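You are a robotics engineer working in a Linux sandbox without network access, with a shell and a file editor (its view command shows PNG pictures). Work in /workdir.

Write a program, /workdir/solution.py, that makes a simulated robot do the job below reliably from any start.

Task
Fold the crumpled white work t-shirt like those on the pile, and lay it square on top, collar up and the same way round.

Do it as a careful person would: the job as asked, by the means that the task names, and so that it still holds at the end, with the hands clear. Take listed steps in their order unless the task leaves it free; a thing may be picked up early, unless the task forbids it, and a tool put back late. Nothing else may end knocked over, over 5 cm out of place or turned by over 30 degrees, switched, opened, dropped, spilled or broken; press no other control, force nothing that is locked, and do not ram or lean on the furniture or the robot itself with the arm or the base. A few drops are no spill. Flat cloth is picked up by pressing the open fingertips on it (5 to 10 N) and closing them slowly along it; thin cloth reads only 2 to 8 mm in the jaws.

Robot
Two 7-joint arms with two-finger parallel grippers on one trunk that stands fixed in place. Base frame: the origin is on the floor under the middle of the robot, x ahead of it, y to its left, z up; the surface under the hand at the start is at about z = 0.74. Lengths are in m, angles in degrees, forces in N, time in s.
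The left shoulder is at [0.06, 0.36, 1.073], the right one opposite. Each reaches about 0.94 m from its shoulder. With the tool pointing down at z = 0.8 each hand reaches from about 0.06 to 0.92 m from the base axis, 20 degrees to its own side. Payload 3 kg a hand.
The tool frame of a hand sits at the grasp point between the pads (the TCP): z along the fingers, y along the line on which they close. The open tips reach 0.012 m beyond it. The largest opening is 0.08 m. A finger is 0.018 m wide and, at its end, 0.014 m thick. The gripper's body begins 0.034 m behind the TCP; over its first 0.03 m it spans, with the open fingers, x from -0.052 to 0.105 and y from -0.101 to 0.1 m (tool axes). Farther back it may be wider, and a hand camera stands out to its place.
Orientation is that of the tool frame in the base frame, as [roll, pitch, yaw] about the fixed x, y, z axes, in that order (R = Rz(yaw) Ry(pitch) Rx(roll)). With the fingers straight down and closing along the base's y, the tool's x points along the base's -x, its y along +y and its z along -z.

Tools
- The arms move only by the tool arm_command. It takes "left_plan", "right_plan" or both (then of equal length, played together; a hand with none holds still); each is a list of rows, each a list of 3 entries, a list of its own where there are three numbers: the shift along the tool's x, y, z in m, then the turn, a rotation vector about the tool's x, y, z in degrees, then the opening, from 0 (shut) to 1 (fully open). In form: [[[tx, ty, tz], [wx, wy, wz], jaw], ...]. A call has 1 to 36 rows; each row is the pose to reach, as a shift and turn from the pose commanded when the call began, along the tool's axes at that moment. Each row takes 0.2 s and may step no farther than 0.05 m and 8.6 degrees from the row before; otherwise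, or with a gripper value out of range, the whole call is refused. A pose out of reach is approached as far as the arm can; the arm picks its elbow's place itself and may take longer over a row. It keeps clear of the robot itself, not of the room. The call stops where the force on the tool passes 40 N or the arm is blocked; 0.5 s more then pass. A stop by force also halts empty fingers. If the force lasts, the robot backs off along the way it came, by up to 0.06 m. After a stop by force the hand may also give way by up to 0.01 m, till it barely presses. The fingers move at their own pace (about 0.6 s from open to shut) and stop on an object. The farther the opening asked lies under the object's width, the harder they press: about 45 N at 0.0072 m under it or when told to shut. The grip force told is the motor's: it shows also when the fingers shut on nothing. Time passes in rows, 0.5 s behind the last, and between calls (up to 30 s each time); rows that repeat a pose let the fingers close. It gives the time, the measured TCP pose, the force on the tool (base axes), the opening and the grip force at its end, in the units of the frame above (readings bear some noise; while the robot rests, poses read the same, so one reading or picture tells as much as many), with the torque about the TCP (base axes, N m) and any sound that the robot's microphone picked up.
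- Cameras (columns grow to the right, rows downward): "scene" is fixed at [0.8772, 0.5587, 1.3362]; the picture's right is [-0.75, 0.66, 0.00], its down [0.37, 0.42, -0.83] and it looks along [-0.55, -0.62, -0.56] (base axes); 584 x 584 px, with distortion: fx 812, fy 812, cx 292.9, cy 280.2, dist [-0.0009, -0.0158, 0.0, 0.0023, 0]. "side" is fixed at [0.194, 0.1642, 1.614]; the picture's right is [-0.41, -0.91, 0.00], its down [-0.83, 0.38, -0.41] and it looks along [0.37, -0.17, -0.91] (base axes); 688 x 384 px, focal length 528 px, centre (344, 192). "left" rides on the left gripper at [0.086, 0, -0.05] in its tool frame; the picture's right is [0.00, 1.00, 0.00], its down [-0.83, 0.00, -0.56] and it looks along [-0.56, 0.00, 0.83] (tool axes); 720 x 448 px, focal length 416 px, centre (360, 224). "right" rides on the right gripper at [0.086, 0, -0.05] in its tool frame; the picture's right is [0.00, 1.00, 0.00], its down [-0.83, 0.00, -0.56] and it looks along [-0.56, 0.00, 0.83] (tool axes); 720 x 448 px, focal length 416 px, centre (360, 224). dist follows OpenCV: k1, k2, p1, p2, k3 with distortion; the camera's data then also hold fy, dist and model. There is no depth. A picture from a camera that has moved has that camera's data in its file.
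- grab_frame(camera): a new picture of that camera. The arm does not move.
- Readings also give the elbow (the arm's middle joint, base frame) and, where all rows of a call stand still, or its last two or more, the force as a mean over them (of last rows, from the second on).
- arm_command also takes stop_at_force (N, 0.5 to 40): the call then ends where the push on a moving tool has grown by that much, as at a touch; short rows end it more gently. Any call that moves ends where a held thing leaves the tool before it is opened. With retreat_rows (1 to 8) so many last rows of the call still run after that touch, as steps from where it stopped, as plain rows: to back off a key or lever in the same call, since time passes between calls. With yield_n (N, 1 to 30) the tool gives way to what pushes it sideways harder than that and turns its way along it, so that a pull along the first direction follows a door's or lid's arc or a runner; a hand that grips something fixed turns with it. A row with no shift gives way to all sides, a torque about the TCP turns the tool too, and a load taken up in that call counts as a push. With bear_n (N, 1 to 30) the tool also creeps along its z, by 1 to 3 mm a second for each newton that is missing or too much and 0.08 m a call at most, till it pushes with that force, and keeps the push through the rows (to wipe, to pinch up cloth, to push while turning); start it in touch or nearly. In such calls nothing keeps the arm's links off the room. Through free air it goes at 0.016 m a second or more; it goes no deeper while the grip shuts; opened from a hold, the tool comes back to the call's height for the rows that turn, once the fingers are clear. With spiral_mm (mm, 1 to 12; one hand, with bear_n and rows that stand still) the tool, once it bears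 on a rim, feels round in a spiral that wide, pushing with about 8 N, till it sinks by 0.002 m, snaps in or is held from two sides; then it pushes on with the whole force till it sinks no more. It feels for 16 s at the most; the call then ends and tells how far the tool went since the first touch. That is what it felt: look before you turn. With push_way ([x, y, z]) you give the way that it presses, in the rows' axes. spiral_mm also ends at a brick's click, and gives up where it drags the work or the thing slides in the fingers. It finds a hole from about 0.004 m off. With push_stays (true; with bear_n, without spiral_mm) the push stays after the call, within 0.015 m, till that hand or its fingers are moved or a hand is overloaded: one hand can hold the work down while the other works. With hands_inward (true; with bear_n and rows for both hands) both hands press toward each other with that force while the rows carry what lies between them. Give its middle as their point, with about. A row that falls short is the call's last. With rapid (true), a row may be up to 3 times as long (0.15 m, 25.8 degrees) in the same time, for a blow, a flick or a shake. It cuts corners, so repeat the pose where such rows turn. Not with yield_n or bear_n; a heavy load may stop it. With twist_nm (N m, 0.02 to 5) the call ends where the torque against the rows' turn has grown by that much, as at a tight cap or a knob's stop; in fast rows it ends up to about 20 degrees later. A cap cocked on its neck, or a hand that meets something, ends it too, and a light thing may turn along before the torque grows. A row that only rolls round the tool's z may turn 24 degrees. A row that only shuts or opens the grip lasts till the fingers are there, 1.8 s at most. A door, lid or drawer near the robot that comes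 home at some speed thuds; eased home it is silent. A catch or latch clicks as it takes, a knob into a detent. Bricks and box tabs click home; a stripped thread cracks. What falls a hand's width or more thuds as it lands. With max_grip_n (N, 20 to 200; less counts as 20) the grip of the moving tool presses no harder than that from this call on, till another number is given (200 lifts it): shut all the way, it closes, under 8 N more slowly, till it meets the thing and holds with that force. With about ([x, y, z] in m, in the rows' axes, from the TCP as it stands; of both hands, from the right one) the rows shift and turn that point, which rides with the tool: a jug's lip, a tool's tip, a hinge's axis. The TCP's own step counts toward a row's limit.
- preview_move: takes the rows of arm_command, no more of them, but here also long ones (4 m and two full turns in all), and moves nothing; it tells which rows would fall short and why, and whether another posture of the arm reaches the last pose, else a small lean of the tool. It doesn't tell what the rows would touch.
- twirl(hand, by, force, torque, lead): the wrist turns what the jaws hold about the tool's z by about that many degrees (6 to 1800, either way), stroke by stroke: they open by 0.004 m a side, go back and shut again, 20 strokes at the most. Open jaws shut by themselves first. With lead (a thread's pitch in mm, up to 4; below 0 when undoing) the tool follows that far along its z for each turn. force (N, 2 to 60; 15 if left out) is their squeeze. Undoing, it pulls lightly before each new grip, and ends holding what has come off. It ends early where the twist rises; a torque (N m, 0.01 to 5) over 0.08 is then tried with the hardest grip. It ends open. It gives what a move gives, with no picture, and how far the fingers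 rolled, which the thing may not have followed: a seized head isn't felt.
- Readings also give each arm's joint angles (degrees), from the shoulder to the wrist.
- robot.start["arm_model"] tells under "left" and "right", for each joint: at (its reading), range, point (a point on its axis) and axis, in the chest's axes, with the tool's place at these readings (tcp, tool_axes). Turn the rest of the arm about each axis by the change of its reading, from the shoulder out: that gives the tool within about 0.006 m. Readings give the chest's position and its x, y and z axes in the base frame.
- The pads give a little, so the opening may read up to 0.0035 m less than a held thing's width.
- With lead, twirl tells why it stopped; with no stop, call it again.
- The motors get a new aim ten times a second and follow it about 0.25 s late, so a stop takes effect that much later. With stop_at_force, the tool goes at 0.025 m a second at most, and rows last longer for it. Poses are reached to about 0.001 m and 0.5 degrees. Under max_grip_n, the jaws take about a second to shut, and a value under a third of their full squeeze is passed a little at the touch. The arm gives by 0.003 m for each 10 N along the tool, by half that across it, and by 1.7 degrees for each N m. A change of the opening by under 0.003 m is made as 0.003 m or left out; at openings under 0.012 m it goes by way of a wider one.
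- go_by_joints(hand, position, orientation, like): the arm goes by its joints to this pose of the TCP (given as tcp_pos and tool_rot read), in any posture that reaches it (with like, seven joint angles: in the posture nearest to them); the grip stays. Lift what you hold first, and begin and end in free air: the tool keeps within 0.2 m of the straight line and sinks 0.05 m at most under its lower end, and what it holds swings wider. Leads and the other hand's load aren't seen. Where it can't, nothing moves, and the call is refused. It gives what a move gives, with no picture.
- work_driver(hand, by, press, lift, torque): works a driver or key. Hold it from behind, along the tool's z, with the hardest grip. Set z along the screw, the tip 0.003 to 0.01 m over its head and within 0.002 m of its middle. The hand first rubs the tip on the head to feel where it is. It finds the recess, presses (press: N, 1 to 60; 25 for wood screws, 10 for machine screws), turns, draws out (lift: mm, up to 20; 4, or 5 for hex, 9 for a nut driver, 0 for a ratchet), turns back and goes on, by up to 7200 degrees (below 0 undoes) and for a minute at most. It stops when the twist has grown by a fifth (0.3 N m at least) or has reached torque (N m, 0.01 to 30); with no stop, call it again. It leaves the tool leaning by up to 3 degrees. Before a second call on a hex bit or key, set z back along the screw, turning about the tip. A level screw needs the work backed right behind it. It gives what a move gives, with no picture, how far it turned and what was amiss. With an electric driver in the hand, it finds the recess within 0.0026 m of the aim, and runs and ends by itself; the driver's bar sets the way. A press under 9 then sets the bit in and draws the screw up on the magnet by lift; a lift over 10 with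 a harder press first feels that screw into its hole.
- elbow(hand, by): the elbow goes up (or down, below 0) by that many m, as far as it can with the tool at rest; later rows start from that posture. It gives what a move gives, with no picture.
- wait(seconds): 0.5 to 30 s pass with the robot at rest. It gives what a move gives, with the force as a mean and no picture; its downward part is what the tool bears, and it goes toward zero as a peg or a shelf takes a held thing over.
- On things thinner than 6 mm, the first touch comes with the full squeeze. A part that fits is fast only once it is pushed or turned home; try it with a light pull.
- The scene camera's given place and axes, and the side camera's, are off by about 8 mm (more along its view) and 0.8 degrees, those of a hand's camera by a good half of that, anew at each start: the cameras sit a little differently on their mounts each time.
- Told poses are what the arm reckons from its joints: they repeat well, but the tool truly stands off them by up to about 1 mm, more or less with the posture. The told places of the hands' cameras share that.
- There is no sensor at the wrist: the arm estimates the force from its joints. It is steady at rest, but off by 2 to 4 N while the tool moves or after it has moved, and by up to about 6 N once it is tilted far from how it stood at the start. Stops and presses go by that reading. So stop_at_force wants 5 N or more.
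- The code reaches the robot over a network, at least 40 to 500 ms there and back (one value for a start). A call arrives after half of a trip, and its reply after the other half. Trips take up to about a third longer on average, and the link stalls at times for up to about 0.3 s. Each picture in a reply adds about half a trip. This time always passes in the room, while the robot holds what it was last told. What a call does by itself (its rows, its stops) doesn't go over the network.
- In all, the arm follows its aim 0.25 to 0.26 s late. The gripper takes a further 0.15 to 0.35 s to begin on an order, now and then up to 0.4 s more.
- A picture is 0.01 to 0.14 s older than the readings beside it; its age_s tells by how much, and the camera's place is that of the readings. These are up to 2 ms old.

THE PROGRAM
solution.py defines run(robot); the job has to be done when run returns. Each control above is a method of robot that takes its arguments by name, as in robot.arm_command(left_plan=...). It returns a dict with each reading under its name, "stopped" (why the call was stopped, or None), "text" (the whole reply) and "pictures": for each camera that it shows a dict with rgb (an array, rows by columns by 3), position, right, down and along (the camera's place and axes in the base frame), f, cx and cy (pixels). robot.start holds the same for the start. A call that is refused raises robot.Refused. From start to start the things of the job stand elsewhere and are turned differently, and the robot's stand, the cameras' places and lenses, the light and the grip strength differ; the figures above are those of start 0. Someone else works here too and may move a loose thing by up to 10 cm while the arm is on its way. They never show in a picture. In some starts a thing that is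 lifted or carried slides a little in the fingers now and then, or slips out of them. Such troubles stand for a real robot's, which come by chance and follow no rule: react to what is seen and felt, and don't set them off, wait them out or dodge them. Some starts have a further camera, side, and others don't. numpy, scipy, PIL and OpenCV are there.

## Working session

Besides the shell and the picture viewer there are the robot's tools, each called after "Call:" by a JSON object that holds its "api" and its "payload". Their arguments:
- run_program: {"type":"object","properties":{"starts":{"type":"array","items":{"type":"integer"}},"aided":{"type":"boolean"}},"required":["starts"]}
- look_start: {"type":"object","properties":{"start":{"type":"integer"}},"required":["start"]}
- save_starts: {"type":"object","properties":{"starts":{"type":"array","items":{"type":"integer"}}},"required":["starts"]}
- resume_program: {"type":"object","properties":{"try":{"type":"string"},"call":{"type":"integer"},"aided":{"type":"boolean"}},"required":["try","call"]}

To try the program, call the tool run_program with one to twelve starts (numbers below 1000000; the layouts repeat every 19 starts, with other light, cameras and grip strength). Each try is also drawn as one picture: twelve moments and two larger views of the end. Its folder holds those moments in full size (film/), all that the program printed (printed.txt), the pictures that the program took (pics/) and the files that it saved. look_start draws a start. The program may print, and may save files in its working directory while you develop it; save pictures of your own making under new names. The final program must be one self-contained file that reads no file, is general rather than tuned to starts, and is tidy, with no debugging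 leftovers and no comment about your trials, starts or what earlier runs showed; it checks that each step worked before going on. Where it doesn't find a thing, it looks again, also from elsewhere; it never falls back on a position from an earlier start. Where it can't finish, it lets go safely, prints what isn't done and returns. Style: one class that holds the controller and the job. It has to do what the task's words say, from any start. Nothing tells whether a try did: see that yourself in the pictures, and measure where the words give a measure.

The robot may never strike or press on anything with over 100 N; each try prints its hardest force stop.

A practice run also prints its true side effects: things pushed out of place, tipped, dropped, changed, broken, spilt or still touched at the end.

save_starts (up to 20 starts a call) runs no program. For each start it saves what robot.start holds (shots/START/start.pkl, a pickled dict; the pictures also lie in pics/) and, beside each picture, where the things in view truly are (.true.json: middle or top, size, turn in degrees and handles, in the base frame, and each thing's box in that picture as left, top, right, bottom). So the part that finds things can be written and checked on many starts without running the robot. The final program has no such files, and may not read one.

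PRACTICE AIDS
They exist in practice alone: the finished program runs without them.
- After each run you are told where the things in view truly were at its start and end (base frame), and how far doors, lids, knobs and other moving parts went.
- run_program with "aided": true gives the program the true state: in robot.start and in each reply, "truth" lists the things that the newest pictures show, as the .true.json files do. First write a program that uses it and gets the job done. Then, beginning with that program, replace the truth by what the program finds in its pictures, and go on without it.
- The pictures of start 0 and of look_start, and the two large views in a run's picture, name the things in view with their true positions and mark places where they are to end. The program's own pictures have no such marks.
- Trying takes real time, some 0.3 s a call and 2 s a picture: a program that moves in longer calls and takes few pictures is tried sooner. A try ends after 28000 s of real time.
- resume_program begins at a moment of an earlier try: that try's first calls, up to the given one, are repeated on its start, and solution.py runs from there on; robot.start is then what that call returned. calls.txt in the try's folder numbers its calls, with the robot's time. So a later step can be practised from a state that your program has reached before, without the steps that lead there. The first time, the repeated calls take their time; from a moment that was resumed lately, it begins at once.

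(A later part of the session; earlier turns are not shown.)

```bash
cd /workdir && ls && cat base.py && cat vis.py
```

```text
__pycache__
base.py
exp.py
free.py
ids.py
kin.py
lay.py
mock.py
mockx.py
pics
runs
shots
solution.py
start0
tools.py
v
vis.py
vo.py
vp.py
import time
import numpy as np
import cv2
from scipy.spatial.transform import Rotation as Rot

HANDS = ("left", "right")
DOWN = Rot.from_matrix(np.diag([-1.0, 1.0, -1.0]))
TABLE = 0.74
SHOULDER = {"left": np.array([0.06, 0.36, 1.073]), "right": np.array([0.06, -0.36, 1.073])}


def rotation(pose):
    """pose: x, y, z, yaw, lean of the fingertips toward x, toward y, jaw"""
    return Rot.from_rotvec([pose[5], -pose[4], 0], degrees=True) * Rot.from_euler("z", pose[3], degrees=True) * DOWN


def stretch(hand, pose):
    z = rotation(pose).apply([0, 0, 1])
    d = pose[:3] - 0.207 * z - SHOULDER[hand]
    along = d @ z
    return np.hypot(along, np.sqrt(max(d @ d - along ** 2, 0)) - 0.088)


def at(hand, x, y, h, yaw, jaw=np.nan, most=70, lean=(0, 0)):
    pose = np.array([x, y, TABLE + h, yaw, *lean, jaw], float)
    out = (pose[:3] - SHOULDER[hand])[:2]
    out /= np.linalg.norm(out)
    way = 1 if stretch(hand, pose) > 0.5 else -1
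    for _ in range(90):
        if 0.24 < stretch(hand, pose) < 0.705 or np.linalg.norm(pose[4:6] + way * out) > most:
            break
        pose[4:6] += way * out
    return pose


def unit(deg):
    return np.array([np.cos(np.radians(deg)), np.sin(np.radians(deg))])


def note(*a):
    with open("log.txt", "a") as f:
        print(*a, file=f)


def jaw_to(j):
    return np.array([np.nan] * 6 + [j])


class Base:
    def __init__(self, robot):
        self.robot = robot
        self.state = robot.start
        self.aim = {}
        self.t0 = time.time()
        for h in HANDS:
            j = min(1.0, self.state[h + "_grip_width"] / 0.08)
            self.aim[h] = np.array([0, 0, 0, 90.0 if h == "right" else -90.0, 0, 0, j if j > 0.17 else 0.0])
            self.sync(h, True)

    def sync(self, h, force=False):
        a = self.aim[h]
        a[:3] = self.state[h + "_tcp_pos"]
        rot = Rot.from_euler("xyz", self.state[h + "_tool_rot"], degrees=True)
        if force or np.degrees((rot.inv() * rotation(a)).magnitude()) > 1.5:
            z = rot.apply([0, 0, 1])
            a[4:6] = z[:2] / max(np.hypot(*z[:2]), 1e-9) * np.degrees(np.arccos(np.clip(-z[2], -1, 1)))
            rest = (rotation(a).inv() * rot).as_rotvec(degrees=True)
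            a[3] -= rest[2]

    def log(self, tag):
        s = self.state
        note(f"[{s['time']:.1f} real {time.time()-self.t0:.0f}] {tag} {s['stopped'] or ''}",
              *[f"| {h[0]} {s[h+'_tcp_pos']} F={s[h+'_wrist_force']} w={s[h+'_grip_width']} g={s[h+'_grasp_force']} q={np.round(s[h+'_joint angles']).astype(int).tolist()}" for h in HANDS])

    def go(self, *legs, step=0.04, turn=8.0, tag="", **opt):
        hands = [h for h in HANDS if any(h in leg for leg in legs)]
        now = {h: self.aim[h].copy() for h in hands}
        rows = {h: [] for h in hands}
        for leg in legs:
            to = {h: np.where(np.isnan(leg.get(h, now[h])), now[h], leg.get(h, now[h])) for h in hands}
            n = leg.get("n", 1)
            for h in hands:
                d = to[h] - now[h]
                n = max(n, int(np.ceil(np.linalg.norm(d[:3]) / leg.get("step", step) - 1e-6)),
                        int(np.ceil((abs(d[3]) + np.linalg.norm(d[4:6])) / turn - 1e-6)))
            for h in hands:
                rows[h] += [now[h] + (to[h] - now[h]) * k / n for k in range(1, n + 1)]
            now = to
        for i in range(0, len(rows[hands[0]]), 36):
            plans = {}
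            for h in hands:
                inv = rotation(self.aim[h]).inv()
                plans[h + "_plan"] = [[inv.apply(r[:3] - self.aim[h][:3]).tolist(), (inv * rotation(r)).as_rotvec(degrees=True).tolist(), float(np.clip(r[6], 0, 1))]
                                      for r in rows[h][i:i + 36]]
            self.state = self.robot.arm_command(**plans, **opt)
            for h in hands:
                self.aim[h] = rows[h][i:i + 36][-1].copy()
                want = self.aim[h][:3].copy()
                self.sync(h)
                if np.linalg.norm(want - self.aim[h][:3]) > 0.008: note("   SHORT", h, want.round(3).tolist(), self.aim[h].round(3).tolist(), self.state[h + "_joint angles"])
            self.log(tag)
            if self.state["stopped"]:
                return False
        return True

    def snap(self, *cams):
        out = {}
        for c in cams:
            r = self.robot.grab_frame(camera=c)
            out[c] = r["pictures"][c]
            for t in r.get("truth", []):
                if "work" in t["name"]:
                    self.truth = t
                    if c == cams[0]: note("   truth", {k: v for k, v in t.items() if k not in ("box", "name")})
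        return out

    def shifted(self, h, d):
        p = self.aim[h].copy(); p[:3] += d; p[6] = np.nan
        return p

    def survey(self, yl=0.33, yr=-0.12):
        self.go({"left": at("left", 0.50, yl, 0.66, 0, 1, lean=(-16, 0)), "right": at("right", 0.50, yr, 0.66, 0, 1, lean=(-16, 0))}, step=0.12, turn=24, rapid=True, tag="survey")
        return self.snap("left", "right")

    def pinch(self, poses, force=7):
        """poses: hand -> pose just above the cloth, with the opening to start from"""
        high = {k: p + [0, 0, 0.085, 0, 0, 0, 0] for k, p in poses.items()}
        self.go(high, step=0.12, turn=24, rapid=True, tag="over")
        self.go(poses, step=0.03, tag="down")
        if any(self.aim[k][2] > p[2] + 0.02 for k, p in poses.items()): return False
        legs = [{**{k: jaw_to(p[6]) for k, p in poses.items()}, "n": 5}]
        legs += [{k: jaw_to(j * p[6]) for k, p in poses.items()} for j in (0.67, 0.36, 0)] + [{"n": 1}]
        self.go(*legs, bear_n=force, tag="pinch")
        return True

    def release(self, hands=HANDS, jaw=0.4, away=None):
        self.go({k: jaw_to(jaw) for k in hands},
                {k: self.shifted(k, np.array([0, 0, 0.08]) + (0 if away is None else np.array(away[k]))) for k in hands}, step=0.03, tag="release")

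CELL = 0.002
GRID_X = np.arange(0.1, 1.2, CELL)
GRID_Y = np.arange(-1.0, 1.0, CELL)


def to_pixels(pic, points):
    d = points - pic["position"]
    z = np.maximum(d @ pic["along"], 1e-3)
    return pic["cx"] + pic["f"] * (d @ pic["right"]) / z, pic["cy"] + pic["f"] * (d @ pic["down"]) / z


def greenness(pic):
    rgb = cv2.GaussianBlur(pic["rgb"].astype(np.float32), (0, 0), 1.0)
    g = (rgb[..., 1] - 0.75 * rgb[..., 0] - 0.25 * rgb[..., 2]) / (rgb.mean(-1) + 8)
    cut = 0.075
    for _ in range(4):
        part = g[:330:4, ::4]
        lo, hi = part[part < cut], part[part >= cut]
        if min(lo.size, hi.size) > 300:
            cut = np.clip((np.median(lo) + np.median(hi)) / 2, 0.03, 0.12)
    return g - cut


def table_map(pics, h=0.005):
    X, Y = np.meshgrid(GRID_X, GRID_Y, indexing="ij")
    P = np.stack([X, Y, np.full_like(X, TABLE + h)], -1)
    green = np.zeros(X.shape, bool); seen = green.copy()
    for pic in pics:
        u, v = (a.astype(np.float32) for a in to_pixels(pic, P))
        H, W = pic["rgb"].shape[:2]
        ok = (u > 2) & (u < W - 3) & (v > 2) & (v < H - 3) & ((v < 328) | ((u > 275) & (u < 470)))
        green |= ok & (cv2.remap(greenness(pic), u, v, cv2.INTER_LINEAR) > 0)
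        seen |= ok
    return green, seen


def blobs(pics, h=0.005):
    green, seen = table_map(pics, h)
    green = cv2.morphologyEx(green.astype(np.uint8), cv2.MORPH_OPEN, np.ones((3, 3), np.uint8)) > 0
    rows = np.flatnonzero(green.sum(1) > 40); cols = np.flatnonzero(green.sum(0) > 40)
    box = np.zeros_like(green); box[rows[0] + 2:rows[-1] - 2, cols[0] + 2:cols[-1] - 2] = True
    m = cv2.morphologyEx((box & seen & ~green).astype(np.uint8), cv2.MORPH_OPEN, np.ones((3, 3), np.uint8))
    n, lab, st, cen = cv2.connectedComponentsWithStats(m, connectivity=4)
    out = []
    for k in range(1, n):
        if st[k, 4] * CELL ** 2 > 0.02:
            i, j = np.nonzero(lab == k)
            out.append(np.c_[GRID_X[i], GRID_Y[j]])
    return sorted(out, key=lambda p: -p[:, 1].mean()), (GRID_X[rows[0]], GRID_X[rows[-1]], GRID_Y[cols[0]], GRID_Y[cols[-1]])
```

```bash
cd /workdir && cat exp.py && cat mock.py && cat mockx.py && cat kin.py
```

```text
REF = np.array([[0.347, 0.364], [0.322, -0.059], [0.681, -0.191], [0.73, 0.374]])
def frame(b):
    t = [t for t in b.robot.start["truth"] if "work" in t["name"]][0]
    c = np.array(t["own_corners"])[:, :2]
    A = REF - REF.mean(0); B = c - c.mean(0)
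    a = np.arctan2((A[:, 0] * B[:, 1] - A[:, 1] * B[:, 0]).sum(), (A * B).sum())
    R = np.array([[np.cos(a), -np.sin(a)], [np.sin(a), np.cos(a)]])
    return lambda x, y: R @ (np.array([x, y]) - REF.mean(0)) + c.mean(0), np.degrees(a)

def up(b, dz, hands=HANDS):
    return {k: b.shifted(k, [0, 0, dz]) for k in hands}

def look(b):
    p = b.survey(0.30, -0.10)
    bl, table = blobs(p.values())
    return bl[0]

BETA = 12
def z_lay(b, V):
    T, a = frame(b)
    if not b.pinch({"left": at("left", *T(0.334, V["hy"]), 0.018, a - 90, 0.55, 29), "right": at("right", *T(0.712, V["sy"]), 0.02, a + 180, 0.55, 33)}): return False
    u, v = unit(BETA), unit(BETA + 90)
    H = np.array([0.385, 0.46])
    def both(d, h, s, dh=0.015, lean=0):
        return {"left": at("left", *(H + d * u), h + dh, BETA - 180, lean=lean * u), "right": at("right", *(H + d * u - s * v), h, BETA + 90, lean=lean * u)}
    top = 0.55
    b.go(up(b, 0.1), both(0.06, top, 0.53), tag="lift")
    b.go(both(0.06, top, 0.63), step=0.02, tag="spread", stop_at_force=5)
    span = np.linalg.norm((b.aim["left"] - b.aim["right"])[:2]) - 0.012
    note("span", span)
    b.go(*[both(d, top, span) for d in (0.06, 0.01, 0.11, 0.11, -0.02, -0.02, 0.01)], step=0.14, turn=20, rapid=True, tag="shake")
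    W = 0.28; far = 2 * W + V["d"]
    b.go(both(far - top, top, span), {"n": 3}, tag="back")
    b.go(both(far - W, W, span), both(far - W, W - 0.005, span), both(0.03, 0.06, span, 0.005, V["lean"]), both(0, 0.025, span, 0, V["lean"]), step=0.03, tag="lay")
    b.release()
    return True

def pair(c, th, h, span, jaw=np.nan, splay=8, most=70, turn=0, tip=0):
    u = unit(th); w = unit(th - 90)
    return {"left": at("left", *(c + u * span / 2), h, th - 180 + turn, jaw, most, -splay * u + tip * w), "right": at("right", *(c - u * span / 2), h, th - turn, jaw, most, splay * u + tip * w)}

def carry(b, V, pile):
    P = look(b)
    (cx, cy), (w, l), ang = cv2.minAreaRect(P.astype(np.float32))
    th = (ang - BETA + 45) % 90 - 45 + BETA
    u, v = unit(th), unit(th + 90)
    A, B = P @ u, P @ v
    b0 = B.min()
    note("strip", round(th, 1), "len %.3f" % (B.max() - b0), [(round(d, 2), round(A[abs(B - b0 - d) < 0.004].min() - A.min(), 3), round(np.ptp(A[abs(B - b0 - d) < 0.004]), 3)) for d in np.arange(0.06, 0.62, 0.08)])
    s = A[abs(B - b0 - 0.37) < 0.01]
    c = u * (s.min() + s.max()) / 2 + v * (b0 + 0.37)
    span = np.ptp(s) - 2 * V["inset"]; turn = V["turn"]
    if not b.pinch(pair(c, th, 0.024, span, V["jaw"], 8 if turn else 0, turn=turn)): return
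    top = 0.46
    b.go(pair(c, th, 0.08, span, splay=8 if turn else 0, turn=turn), pair(c, th, top, span + 0.004, turn=turn), step=0.035, tag="raise")
    b.snap("scene")
    span += 0.004
    legs = [pair(c + (np.array([0.58, -0.1]) - c) * k / 4, th + (90 - th) * k / 4, top, span, turn=turn) for k in range(1, 5)]
    def over(x, h, tip=0):
        for dy in np.arange(0, 0.3, 0.004):
            p = pair(np.array([x, pile[1] + dy]), 90, h, span, np.nan, 8, min(65, 30 + 200 * (h - 0.07)), turn, tip)
            if stretch("left", p["left"]) < 0.71:
                return p
    far, near = pile[0] + 0.186, pile[0] - 0.186
    b.go(*legs, over(far + 0.015, top), {"n": 4}, step=0.035, tag="carry")
    b.snap("side", "scene")
    legs = [over(far + 0.015 - 0.33 * t, 0.41 - 0.31 * t, V["tip"] * t) for t in (0, 0.15, 0.3, 0.5, 0.75, 1)]
    b.go(*legs, over(near + 0.012, 0.072, V["tip"]), step=0.03, tag="lay")
    b.release()
    b.go({"left": at("left", 0.45, -0.1, 0.35, -90), "right": at("right", 0.45, pile[1] - 0.1, 0.35, 45)}, step=0.1, turn=24, rapid=True, tag="away")
    b.go({"left": at("left", 0.45, 0.2, 0.5, -45), "right": at("right", pile[0] - 0.04, pile[1], 0.55, 0, 1, lean=(-22, 0))}, step=0.1, turn=24, rapid=True, tag="look")
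    b.snap("right", "side", "scene")

D = dict(sy=-0.014, hy=0.018, d=0.0, lean=0, inset=0.015, turn=0, jaw=0.55, tip=0)
VARIANTS = {0.5774: {}, 0.5956: dict(d=0.03, lean=20, tip=20), 0.5449: dict(turn=90, inset=0.008), 0.5087: dict(d=0.03, tip=20, inset=0.022),
            0.4928: dict(lean=20, turn=90, inset=0.008, d=0.015), 0.4613: dict(sy=-0.005, d=0.015, inset=0.01, tip=20), 0.437: dict(sy=-0.022, lean=20, jaw=0.8),
            0.5733: dict(hy=0.03, d=0.015, jaw=0.8, inset=0.02, tip=20), 0.4973: dict(hy=0.008, d=0.03, jaw=0.4), 0.4827: dict(d=0.015, lean=20, jaw=0.4, tip=20, inset=0.01),
            0.5178: dict(d=0.015, turn=90, inset=0.015, jaw=0.7), 0.6414: dict(d=0.015, inset=0.03, tip=20)}

def run(robot):
    b = Base(robot)
    V = {**D, **VARIANTS[robot.start["left_tcp_pos"][0]]}
    note(V)
    b.survey(0.25, -0.3)
    pile = max([t for t in robot.start["truth"] if "folded" in t["name"]], key=lambda t: t["centre"][2])["centre"]
    if z_lay(b, V):
        carry(b, V, pile)
import pickle,json,glob,sys,numpy as np,importlib.util
from scipy.spatial.transform import Rotation as Rot
import kin
class Refused(Exception): pass
class Mock:
    Refused=Refused
    def __init__(s,n,check=True):
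        s.start=pickle.load(open(f'/workdir/shots/{n}/start.pkl','rb'))
        s.start['truth']=json.load(open(f'/workdir/shots/{n}/pics/000_side.true.json'))['things']
        s.st=dict(s.start); s.check=check
        s.p={h:(np.array(s.st[h+'_tcp_pos']),Rot.from_euler('xyz',s.st[h+'_tool_rot'],degrees=True)) for h in('left','right')}
        s.q={h:np.array(s.st[h+'_joint angles']) for h in s.p}
    def arm_command(s,left_plan=None,right_plan=None,rapid=False,**k):
        s.st=dict(s.st)
        for h,pl in(('left',left_plan),('right',right_plan)):
            if pl is None: continue
            assert 1<=len(pl)<=36
            p0,r0=s.p[h]; lp=np.zeros(3); lr=Rot.identity()
            for i,(t,w,j) in enumerate(pl):
                r=Rot.from_rotvec(np.radians(w)); m=3 if rapid else 1
                assert np.linalg.norm(np.array(t)-lp)<=0.05*m+1e-9 and np.degrees((lr.inv()*r).magnitude())<=8.6*m and 0<=j<=1,(h,i,t,w,j)
                lp=np.array(t); lr=r; P=p0+r0.apply(t); R=r0*r
                if s.check and (i%4==3 or i==len(pl)-1):
                    q,e=kin.ik(h,P,R.as_matrix(),s.q[h]); s.q[h]=q
                    if e>0.003: print('   !! short',h,i,P.round(3),round(e,3),q.round(0))
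            s.p[h]=(P,R); s.st[h+'_tcp_pos']=P.round(4).tolist(); s.st[h+'_tool_rot']=R.as_euler('xyz',degrees=True).round(1).tolist(); s.st[h+'_grip_width']=max(0.004,j*0.08)
        s.st['time']+=0.2*len(left_plan or right_plan)+0.6
        return s.st
    def grab_frame(s,camera): return s.start
if __name__=='__main__':
    spec=importlib.util.spec_from_file_location('sol','/workdir/solution.py'); m=importlib.util.module_from_spec(spec); spec.loader.exec_module(m)
    for n in sys.argv[1:]: print('START',n); m.run(Mock(int(n)))
import sys,importlib.util,numpy as np,json,glob,mock
spec=importlib.util.spec_from_file_location('sol','/workdir/solution.py'); m=importlib.util.module_from_spec(spec); spec.loader.exec_module(m)
m.note=lambda *a:None
def look(b):
    b.survey(0.3,-0.1); A,B=np.meshgrid(np.arange(0,.28,.002),np.arange(-.63,.02,.002)); return np.array([.385,.46])+A.reshape(-1,1)*m.unit(12)+B.reshape(-1,1)*m.unit(102)
m.look=look
for n in sys.argv[1:]:
    print('START',n); r=mock.Mock(int(n)); r.start['truth']=sum([json.load(open(f))['things'] for f in glob.glob(f'shots/{n}/pics/*.true.json')],[]); m.run(r); print(r.st['time'])
import numpy as np, pickle
from scipy.spatial.transform import Rotation as Rot
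from scipy.optimize import least_squares
S=pickle.load(open('/workdir/shots/0/start.pkl','rb'))
M=S['arm_model']; CH=np.array([0,0,1.073])
def fk(hand,q):
    m=M[hand]; R=np.eye(3); t=np.zeros(3); pts=[]
    for i in range(7):
        a=np.array(m['axis'][i]); a/=np.linalg.norm(a); p=np.array(m['point'][i])
        pts.append(R@p+t+CH)
        Ri=Rot.from_rotvec(a*np.radians(q[i]-m['at'][i])).as_matrix()
        t=t+R@(p-Ri@p); R=R@Ri
    return R@np.array(m['tcp'])+t+CH, R@np.array(m['tool_axes']).T, pts
def ik(hand,pos,R,q0=None):
    m=M[hand]; q0=np.array(m['at'] if q0 is None else q0,float); rg=np.array(m['range'])
    def f(q):
        p,Rq,_=fk(hand,q); return np.r_[p-pos,0.3*Rot.from_matrix(Rq@R.T).as_rotvec(),1e-5*(q-q0)]
    r=least_squares(f,np.clip(q0,rg[:,0]+.1,rg[:,1]-.1),bounds=(rg[:,0],rg[:,1]))
    return r.x,np.linalg.norm(r.fun[:6])
DOWN=np.diag([-1.,1,-1])
def ori(yaw=0,pitch=0,roll=0):
    # pitch>0: fingertips point along the hand's forward way
    return Rot.from_euler('ZYX',[yaw,-pitch,roll],degrees=True).as_matrix()@DOWN
if __name__=='__main__':
    for z in (0.75,0.85,1.0,1.15,1.3,1.4,1.5):
        row=[]
        for pitch in (-34,-15,0,15,30,45,60,90):
            lo,hi=0.3,1.1
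            for _ in range(8):
                mid=(lo+hi)/2
                q,e=ik('left',np.array([0.06+mid,0.36,z]),ori(0,pitch))
                if e<0.001: lo=mid
                else: hi=mid
            row.append(f'{pitch}:{lo:.3f}')
        print(z,row)
```

```bash
cd /workdir && cat tools.py vo.py ids.py vp.py lay.py; ls runs* tries* 2>/dev/null | head -50
```

```text
import numpy as np, cv2, json, pickle
def project(p,P):
    d=P-np.asarray(p['position']); z=d@np.asarray(p['along']); 
    x=d@np.asarray(p['right'])/z; y=d@np.asarray(p['down'])/z
    if 'dist' in p and p['dist'] is not None:
        k1,k2,p1,p2,k3=p['dist']; r2=x*x+y*y; r2=np.minimum(r2,1.0); k=1+k1*r2+k2*r2**2+k3*r2**3
        x,y=x*k+2*p1*x*y+p2*(r2+2*x*x), y*k+p1*(r2+2*y*y)+2*p2*x*y
    u=p['cx']+p['f']*x; v=p['cy']+p.get('fy',p['f'])*y
    u=np.where(z>0.01,u,-1e4)
    return u,v
def ortho(p,z=0.74,x0=0.1,x1=1.2,y0=-0.9,y1=0.9,res=0.002,grid=True):
    xs=np.arange(x1,x0,-res); ys=np.arange(y1,y0,-res)
    X,Y=np.meshgrid(xs,ys,indexing='ij'); P=np.stack([X,Y,np.full_like(X,z)],-1)
    u,v=project(p,P)
    im=cv2.remap(np.ascontiguousarray(p['rgb'][...,::-1]),u.astype(np.float32),v.astype(np.float32),cv2.INTER_LINEAR)
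    if grid: drawgrid(im,x0,x1,y0,y1,res)
    return im
def drawgrid(im,x0,x1,y0,y1,res):
    ov=im.copy()
    for x in np.arange(np.ceil(x0*10)/10,x1,0.1):
        r=int(round((x1-x)/res)); cv2.line(ov,(0,r),(im.shape[1],r),(0,255,255),1); cv2.putText(im,f'{x:.1f}',(2,r-2),0,0.4,(0,255,255),1)
    for y in np.arange(np.ceil(y0*10)/10,y1,0.1):
        c=int(round((y1-y)/res)); cv2.line(ov,(c,0),(c,im.shape[0]),(0,255,255),1); cv2.putText(im,f'{y:.1f}',(c+2,12),0,0.4,(0,255,255),1)
    im[:]=cv2.addWeighted(im,0.75,ov,0.25,0)
def load(path):
    p=json.load(open(path[:-4]+'.json')); p['rgb']=cv2.imread(path)[...,::-1].copy(); return p
def tile(ims,cols):
    H=max(i.shape[0] for i in ims); W=max(i.shape[1] for i in ims); out=[]
    for i in ims:
        c=np.zeros((H,W,3),np.uint8); c[:i.shape[0],:i.shape[1]]=i; out.append(c)
    while len(out)%cols: out.append(np.zeros_like(out[0]))
    return np.vstack([np.hstack(out[r:r+cols]) for r in range(0,len(out),cols)])
import sys,glob,os
from tools import *
# usage: vo.py cols res run:id run:rid ...   (id "a+b" joins a left and a right picture)
cols=int(sys.argv[1]); res=float(sys.argv[2]); ims=[]
X0,X1,Y0,Y1=[float(v) for v in os.environ.get('BOX','0.22,0.98,-0.62,0.58').split(',')]
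Z=float(os.environ.get('Z',0.747))
for arg in sys.argv[3:]:
    if ':' in arg: rn,a=arg.split(':')
    else: a=arg
    run=glob.glob(f'runs/{rn.replace("_","_start")}')[0]
    raw=a.startswith('r'); a=a.lstrip('r')
    ps=[load(sorted(glob.glob(f'{run}/pics/{int(k):03d}_*.png'))[0]) for k in a.split('+')]
    if raw:
        im=ps[0]['rgb'][...,::-1].copy(); k=(Y1-Y0)/res/im.shape[1]; k=min(k,(X1-X0)/res/im.shape[0]); im=cv2.resize(im,None,fx=k,fy=k,interpolation=cv2.INTER_AREA)
    else:
        o=[ortho(p,Z,X0,X1,Y0,Y1,res,False) for p in ps]; im=o[0]
        if len(o)>1:
            c=int((Y1-(ps[0]['position'][1]+ps[1]['position'][1])/2)/res); im[:,c:]=o[1][:,c:]
        drawgrid(im,X0,X1,Y0,Y1,res)
    cv2.putText(im,f'{rn}:{a}',(30,35),0,0.6,(0,0,255),2); ims.append(im)
cv2.imwrite('v/o.jpg',tile(ims,cols),[1,88])
import sys,glob,os
# usage: ids.py run k starts...  -> args for vo.py: k-th (left+right) pair, or "cam:k" for k-th picture of a camera
run,k=sys.argv[1:3]; out=[]
for n in sys.argv[3:]:
    f=sorted(os.path.basename(p)[:-4] for p in glob.glob(f'runs/{run}_start{n}/pics/*.png') if '/000_' not in p)
    try:
        if ':' in k:
            c,i=k.split(':'); raw=c.startswith('R'); c=c.lstrip('R')
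            out.append(f'{run}_{n}:'+('r' if raw else '')+[a[:3] for a in f if a.endswith(c)][int(i)])
        else:
            p=[(a[:3],b[:3]) for a,b in zip(f,f[1:]) if a.endswith('left') and b.endswith('right')][int(k)]
            out.append(f'{run}_{n}:{p[0]}+{p[1]}')
    except IndexError: pass
print(*out)
import sys,glob,os
from tools import *
from lay import layout
# final views centred on the pile: vp.py cols res run:id ...
cols=int(sys.argv[1]); res=float(sys.argv[2]); ims=[]
for arg in sys.argv[3:]:
    rn,a=arg.split(':'); run=glob.glob(f'runs/{rn.replace("_","_start")}')[0]; n=int(rn.split('_')[1])%19
    px,py=(0.469,-0.494) if n==13 else layout(n)[2][:2]
    p=load(sorted(glob.glob(f'{run}/pics/{int(a):03d}_*.png'))[0]); X0,X1,Y0,Y1=px-0.25,px+0.26,py-0.22,py+0.26
    im=ortho(p,0.785,X0,X1,Y0,Y1,res,False)
    if not os.environ.get('NOBOX'): cv2.rectangle(im,(int((Y1-py-0.143)/res),int((X1-px-0.186)/res)),(int((Y1-py+0.143)/res),int((X1-px+0.186)/res)),(0,255,255),1)
    cv2.putText(im,arg,(5,20),0,0.6,(0,0,255),2); ims.append(im)
cv2.imwrite('v/o.jpg',tile(ims,cols),[1,88])
import json,numpy as np
REF = np.array([[0.347, 0.364], [0.322, -0.059], [0.681, -0.191], [0.73, 0.374]])
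def layout(n):
    th=sum([json.load(open(f))['things'] for f in __import__('glob').glob(f'/workdir/shots/{n}/pics/*.true.json')],[])
    t=[t for t in th if 'work' in t['name']][0]; p=max([t for t in th if 'folded' in t['name']],key=lambda t:t['centre'][2])['centre']
    c = np.array(t["own_corners"])[:, :2]
    A = REF - REF.mean(0); B = c - c.mean(0)
    a = np.arctan2((A[:, 0] * B[:, 1] - A[:, 1] * B[:, 0]).sum(), (A * B).sum())
    R = np.array([[np.cos(a), -np.sin(a)], [np.sin(a), np.cos(a)]])
    return (lambda x,y: R@(np.array([x,y])-REF.mean(0))+c.mean(0)),np.degrees(a),p
if __name__=='__main__':
  L=np.array([.06,.36]);Rr=np.array([.06,-.36])
  def lat(sh,far,near):
    d=(far-sh)/np.linalg.norm(far-sh); v=near-sh; return d[0]*v[1]-d[1]*v[0]
  for n in range(19):
    T,a,p=layout(n); S=T(0.712,-0.015); H=T(0.332,0.018)
    print(n,'a %.0f'%a,S.round(2),H.round(2),'R-sh %.3f lat %.3f | L-sh %.3f lat %.3f'%(np.linalg.norm(S-Rr),lat(Rr,S,H),np.linalg.norm(S-L),-lat(L,S,H)),p[:2])
runs:
002_start0
003_start3
003_start8
003_start9
004_start0
004_start1
004_start2
004_start3
004_start4
004_start5
004_start6
004_start9
005_start0
005_start1
005_start2
005_start3
005_start4
005_start5
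005_start6
005_start9
006_start3
007_start0
007_start1
007_start10
007_start11
007_start12
007_start2
007_start3
007_start4
007_start5
007_start6
007_start7
007_start8
```

View /workdir/start0/pics/000_scene.png

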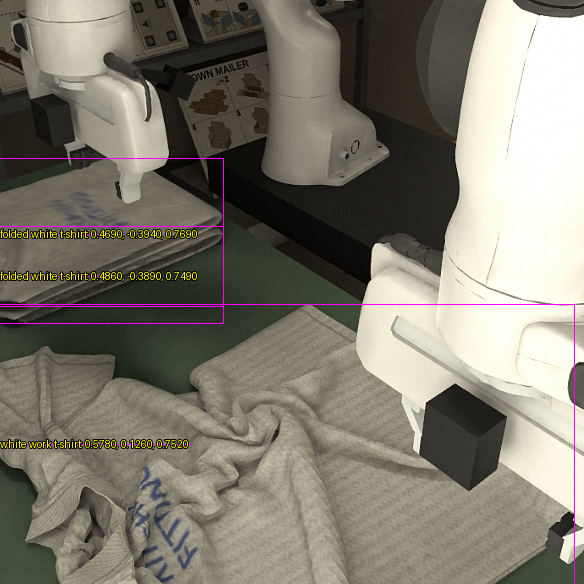

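View /workdir/start0/pics/000_side.png

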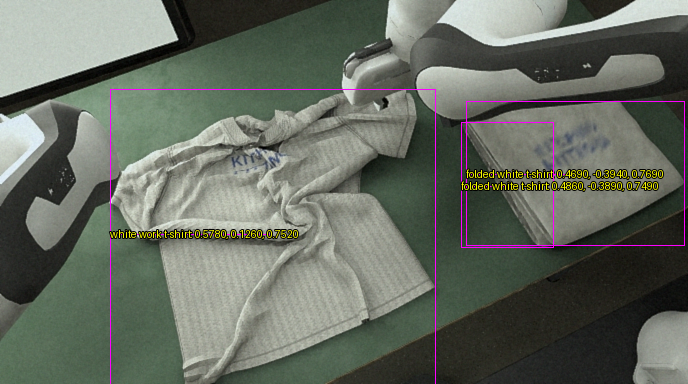

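```bash
cd /workdir && S="0 2 4 5 6 10"; BOX=0.22,0.98,-0.35,0.62 python3 vo.py 3 0.0018 $(python3 ids.py 007 0 0 3 9) $(python3 ids.py 007 1 $S); ls runs/007_start0 runs/007_start0/*
```

```text
runs/007_start0/calls.txt
runs/007_start0/film.png
runs/007_start0/log.txt
runs/007_start0/printed.txt
runs/007_start0/solution.py

runs/007_start0:
calls.txt
film
film.png
log.txt
pics
printed.txt
solution.py

runs/007_start0/film:
00_0s.png
01_6s.png
02_23s.png
03_34s.png
04_39s.png
05_45s.png
06_57s.png
07_64s.png
08_64s.png
09_70s.png
10_77s.png
11_78s.png

runs/007_start0/pics:
000_left.json
000_left.png
000_right.json
000_right.png
000_scene.json
000_scene.png
000_side.json
000_side.png
002_left.json
002_left.png
003_right.json
003_right.png
019_left.json
019_left.png
020_right.json
020_right.png
027_scene.json
027_scene.png
030_side.json
030_side.png
031_scene.json
031_scene.png
038_right.json
038_right.png
039_side.json
039_side.png
040_scene.json
040_scene.png
```

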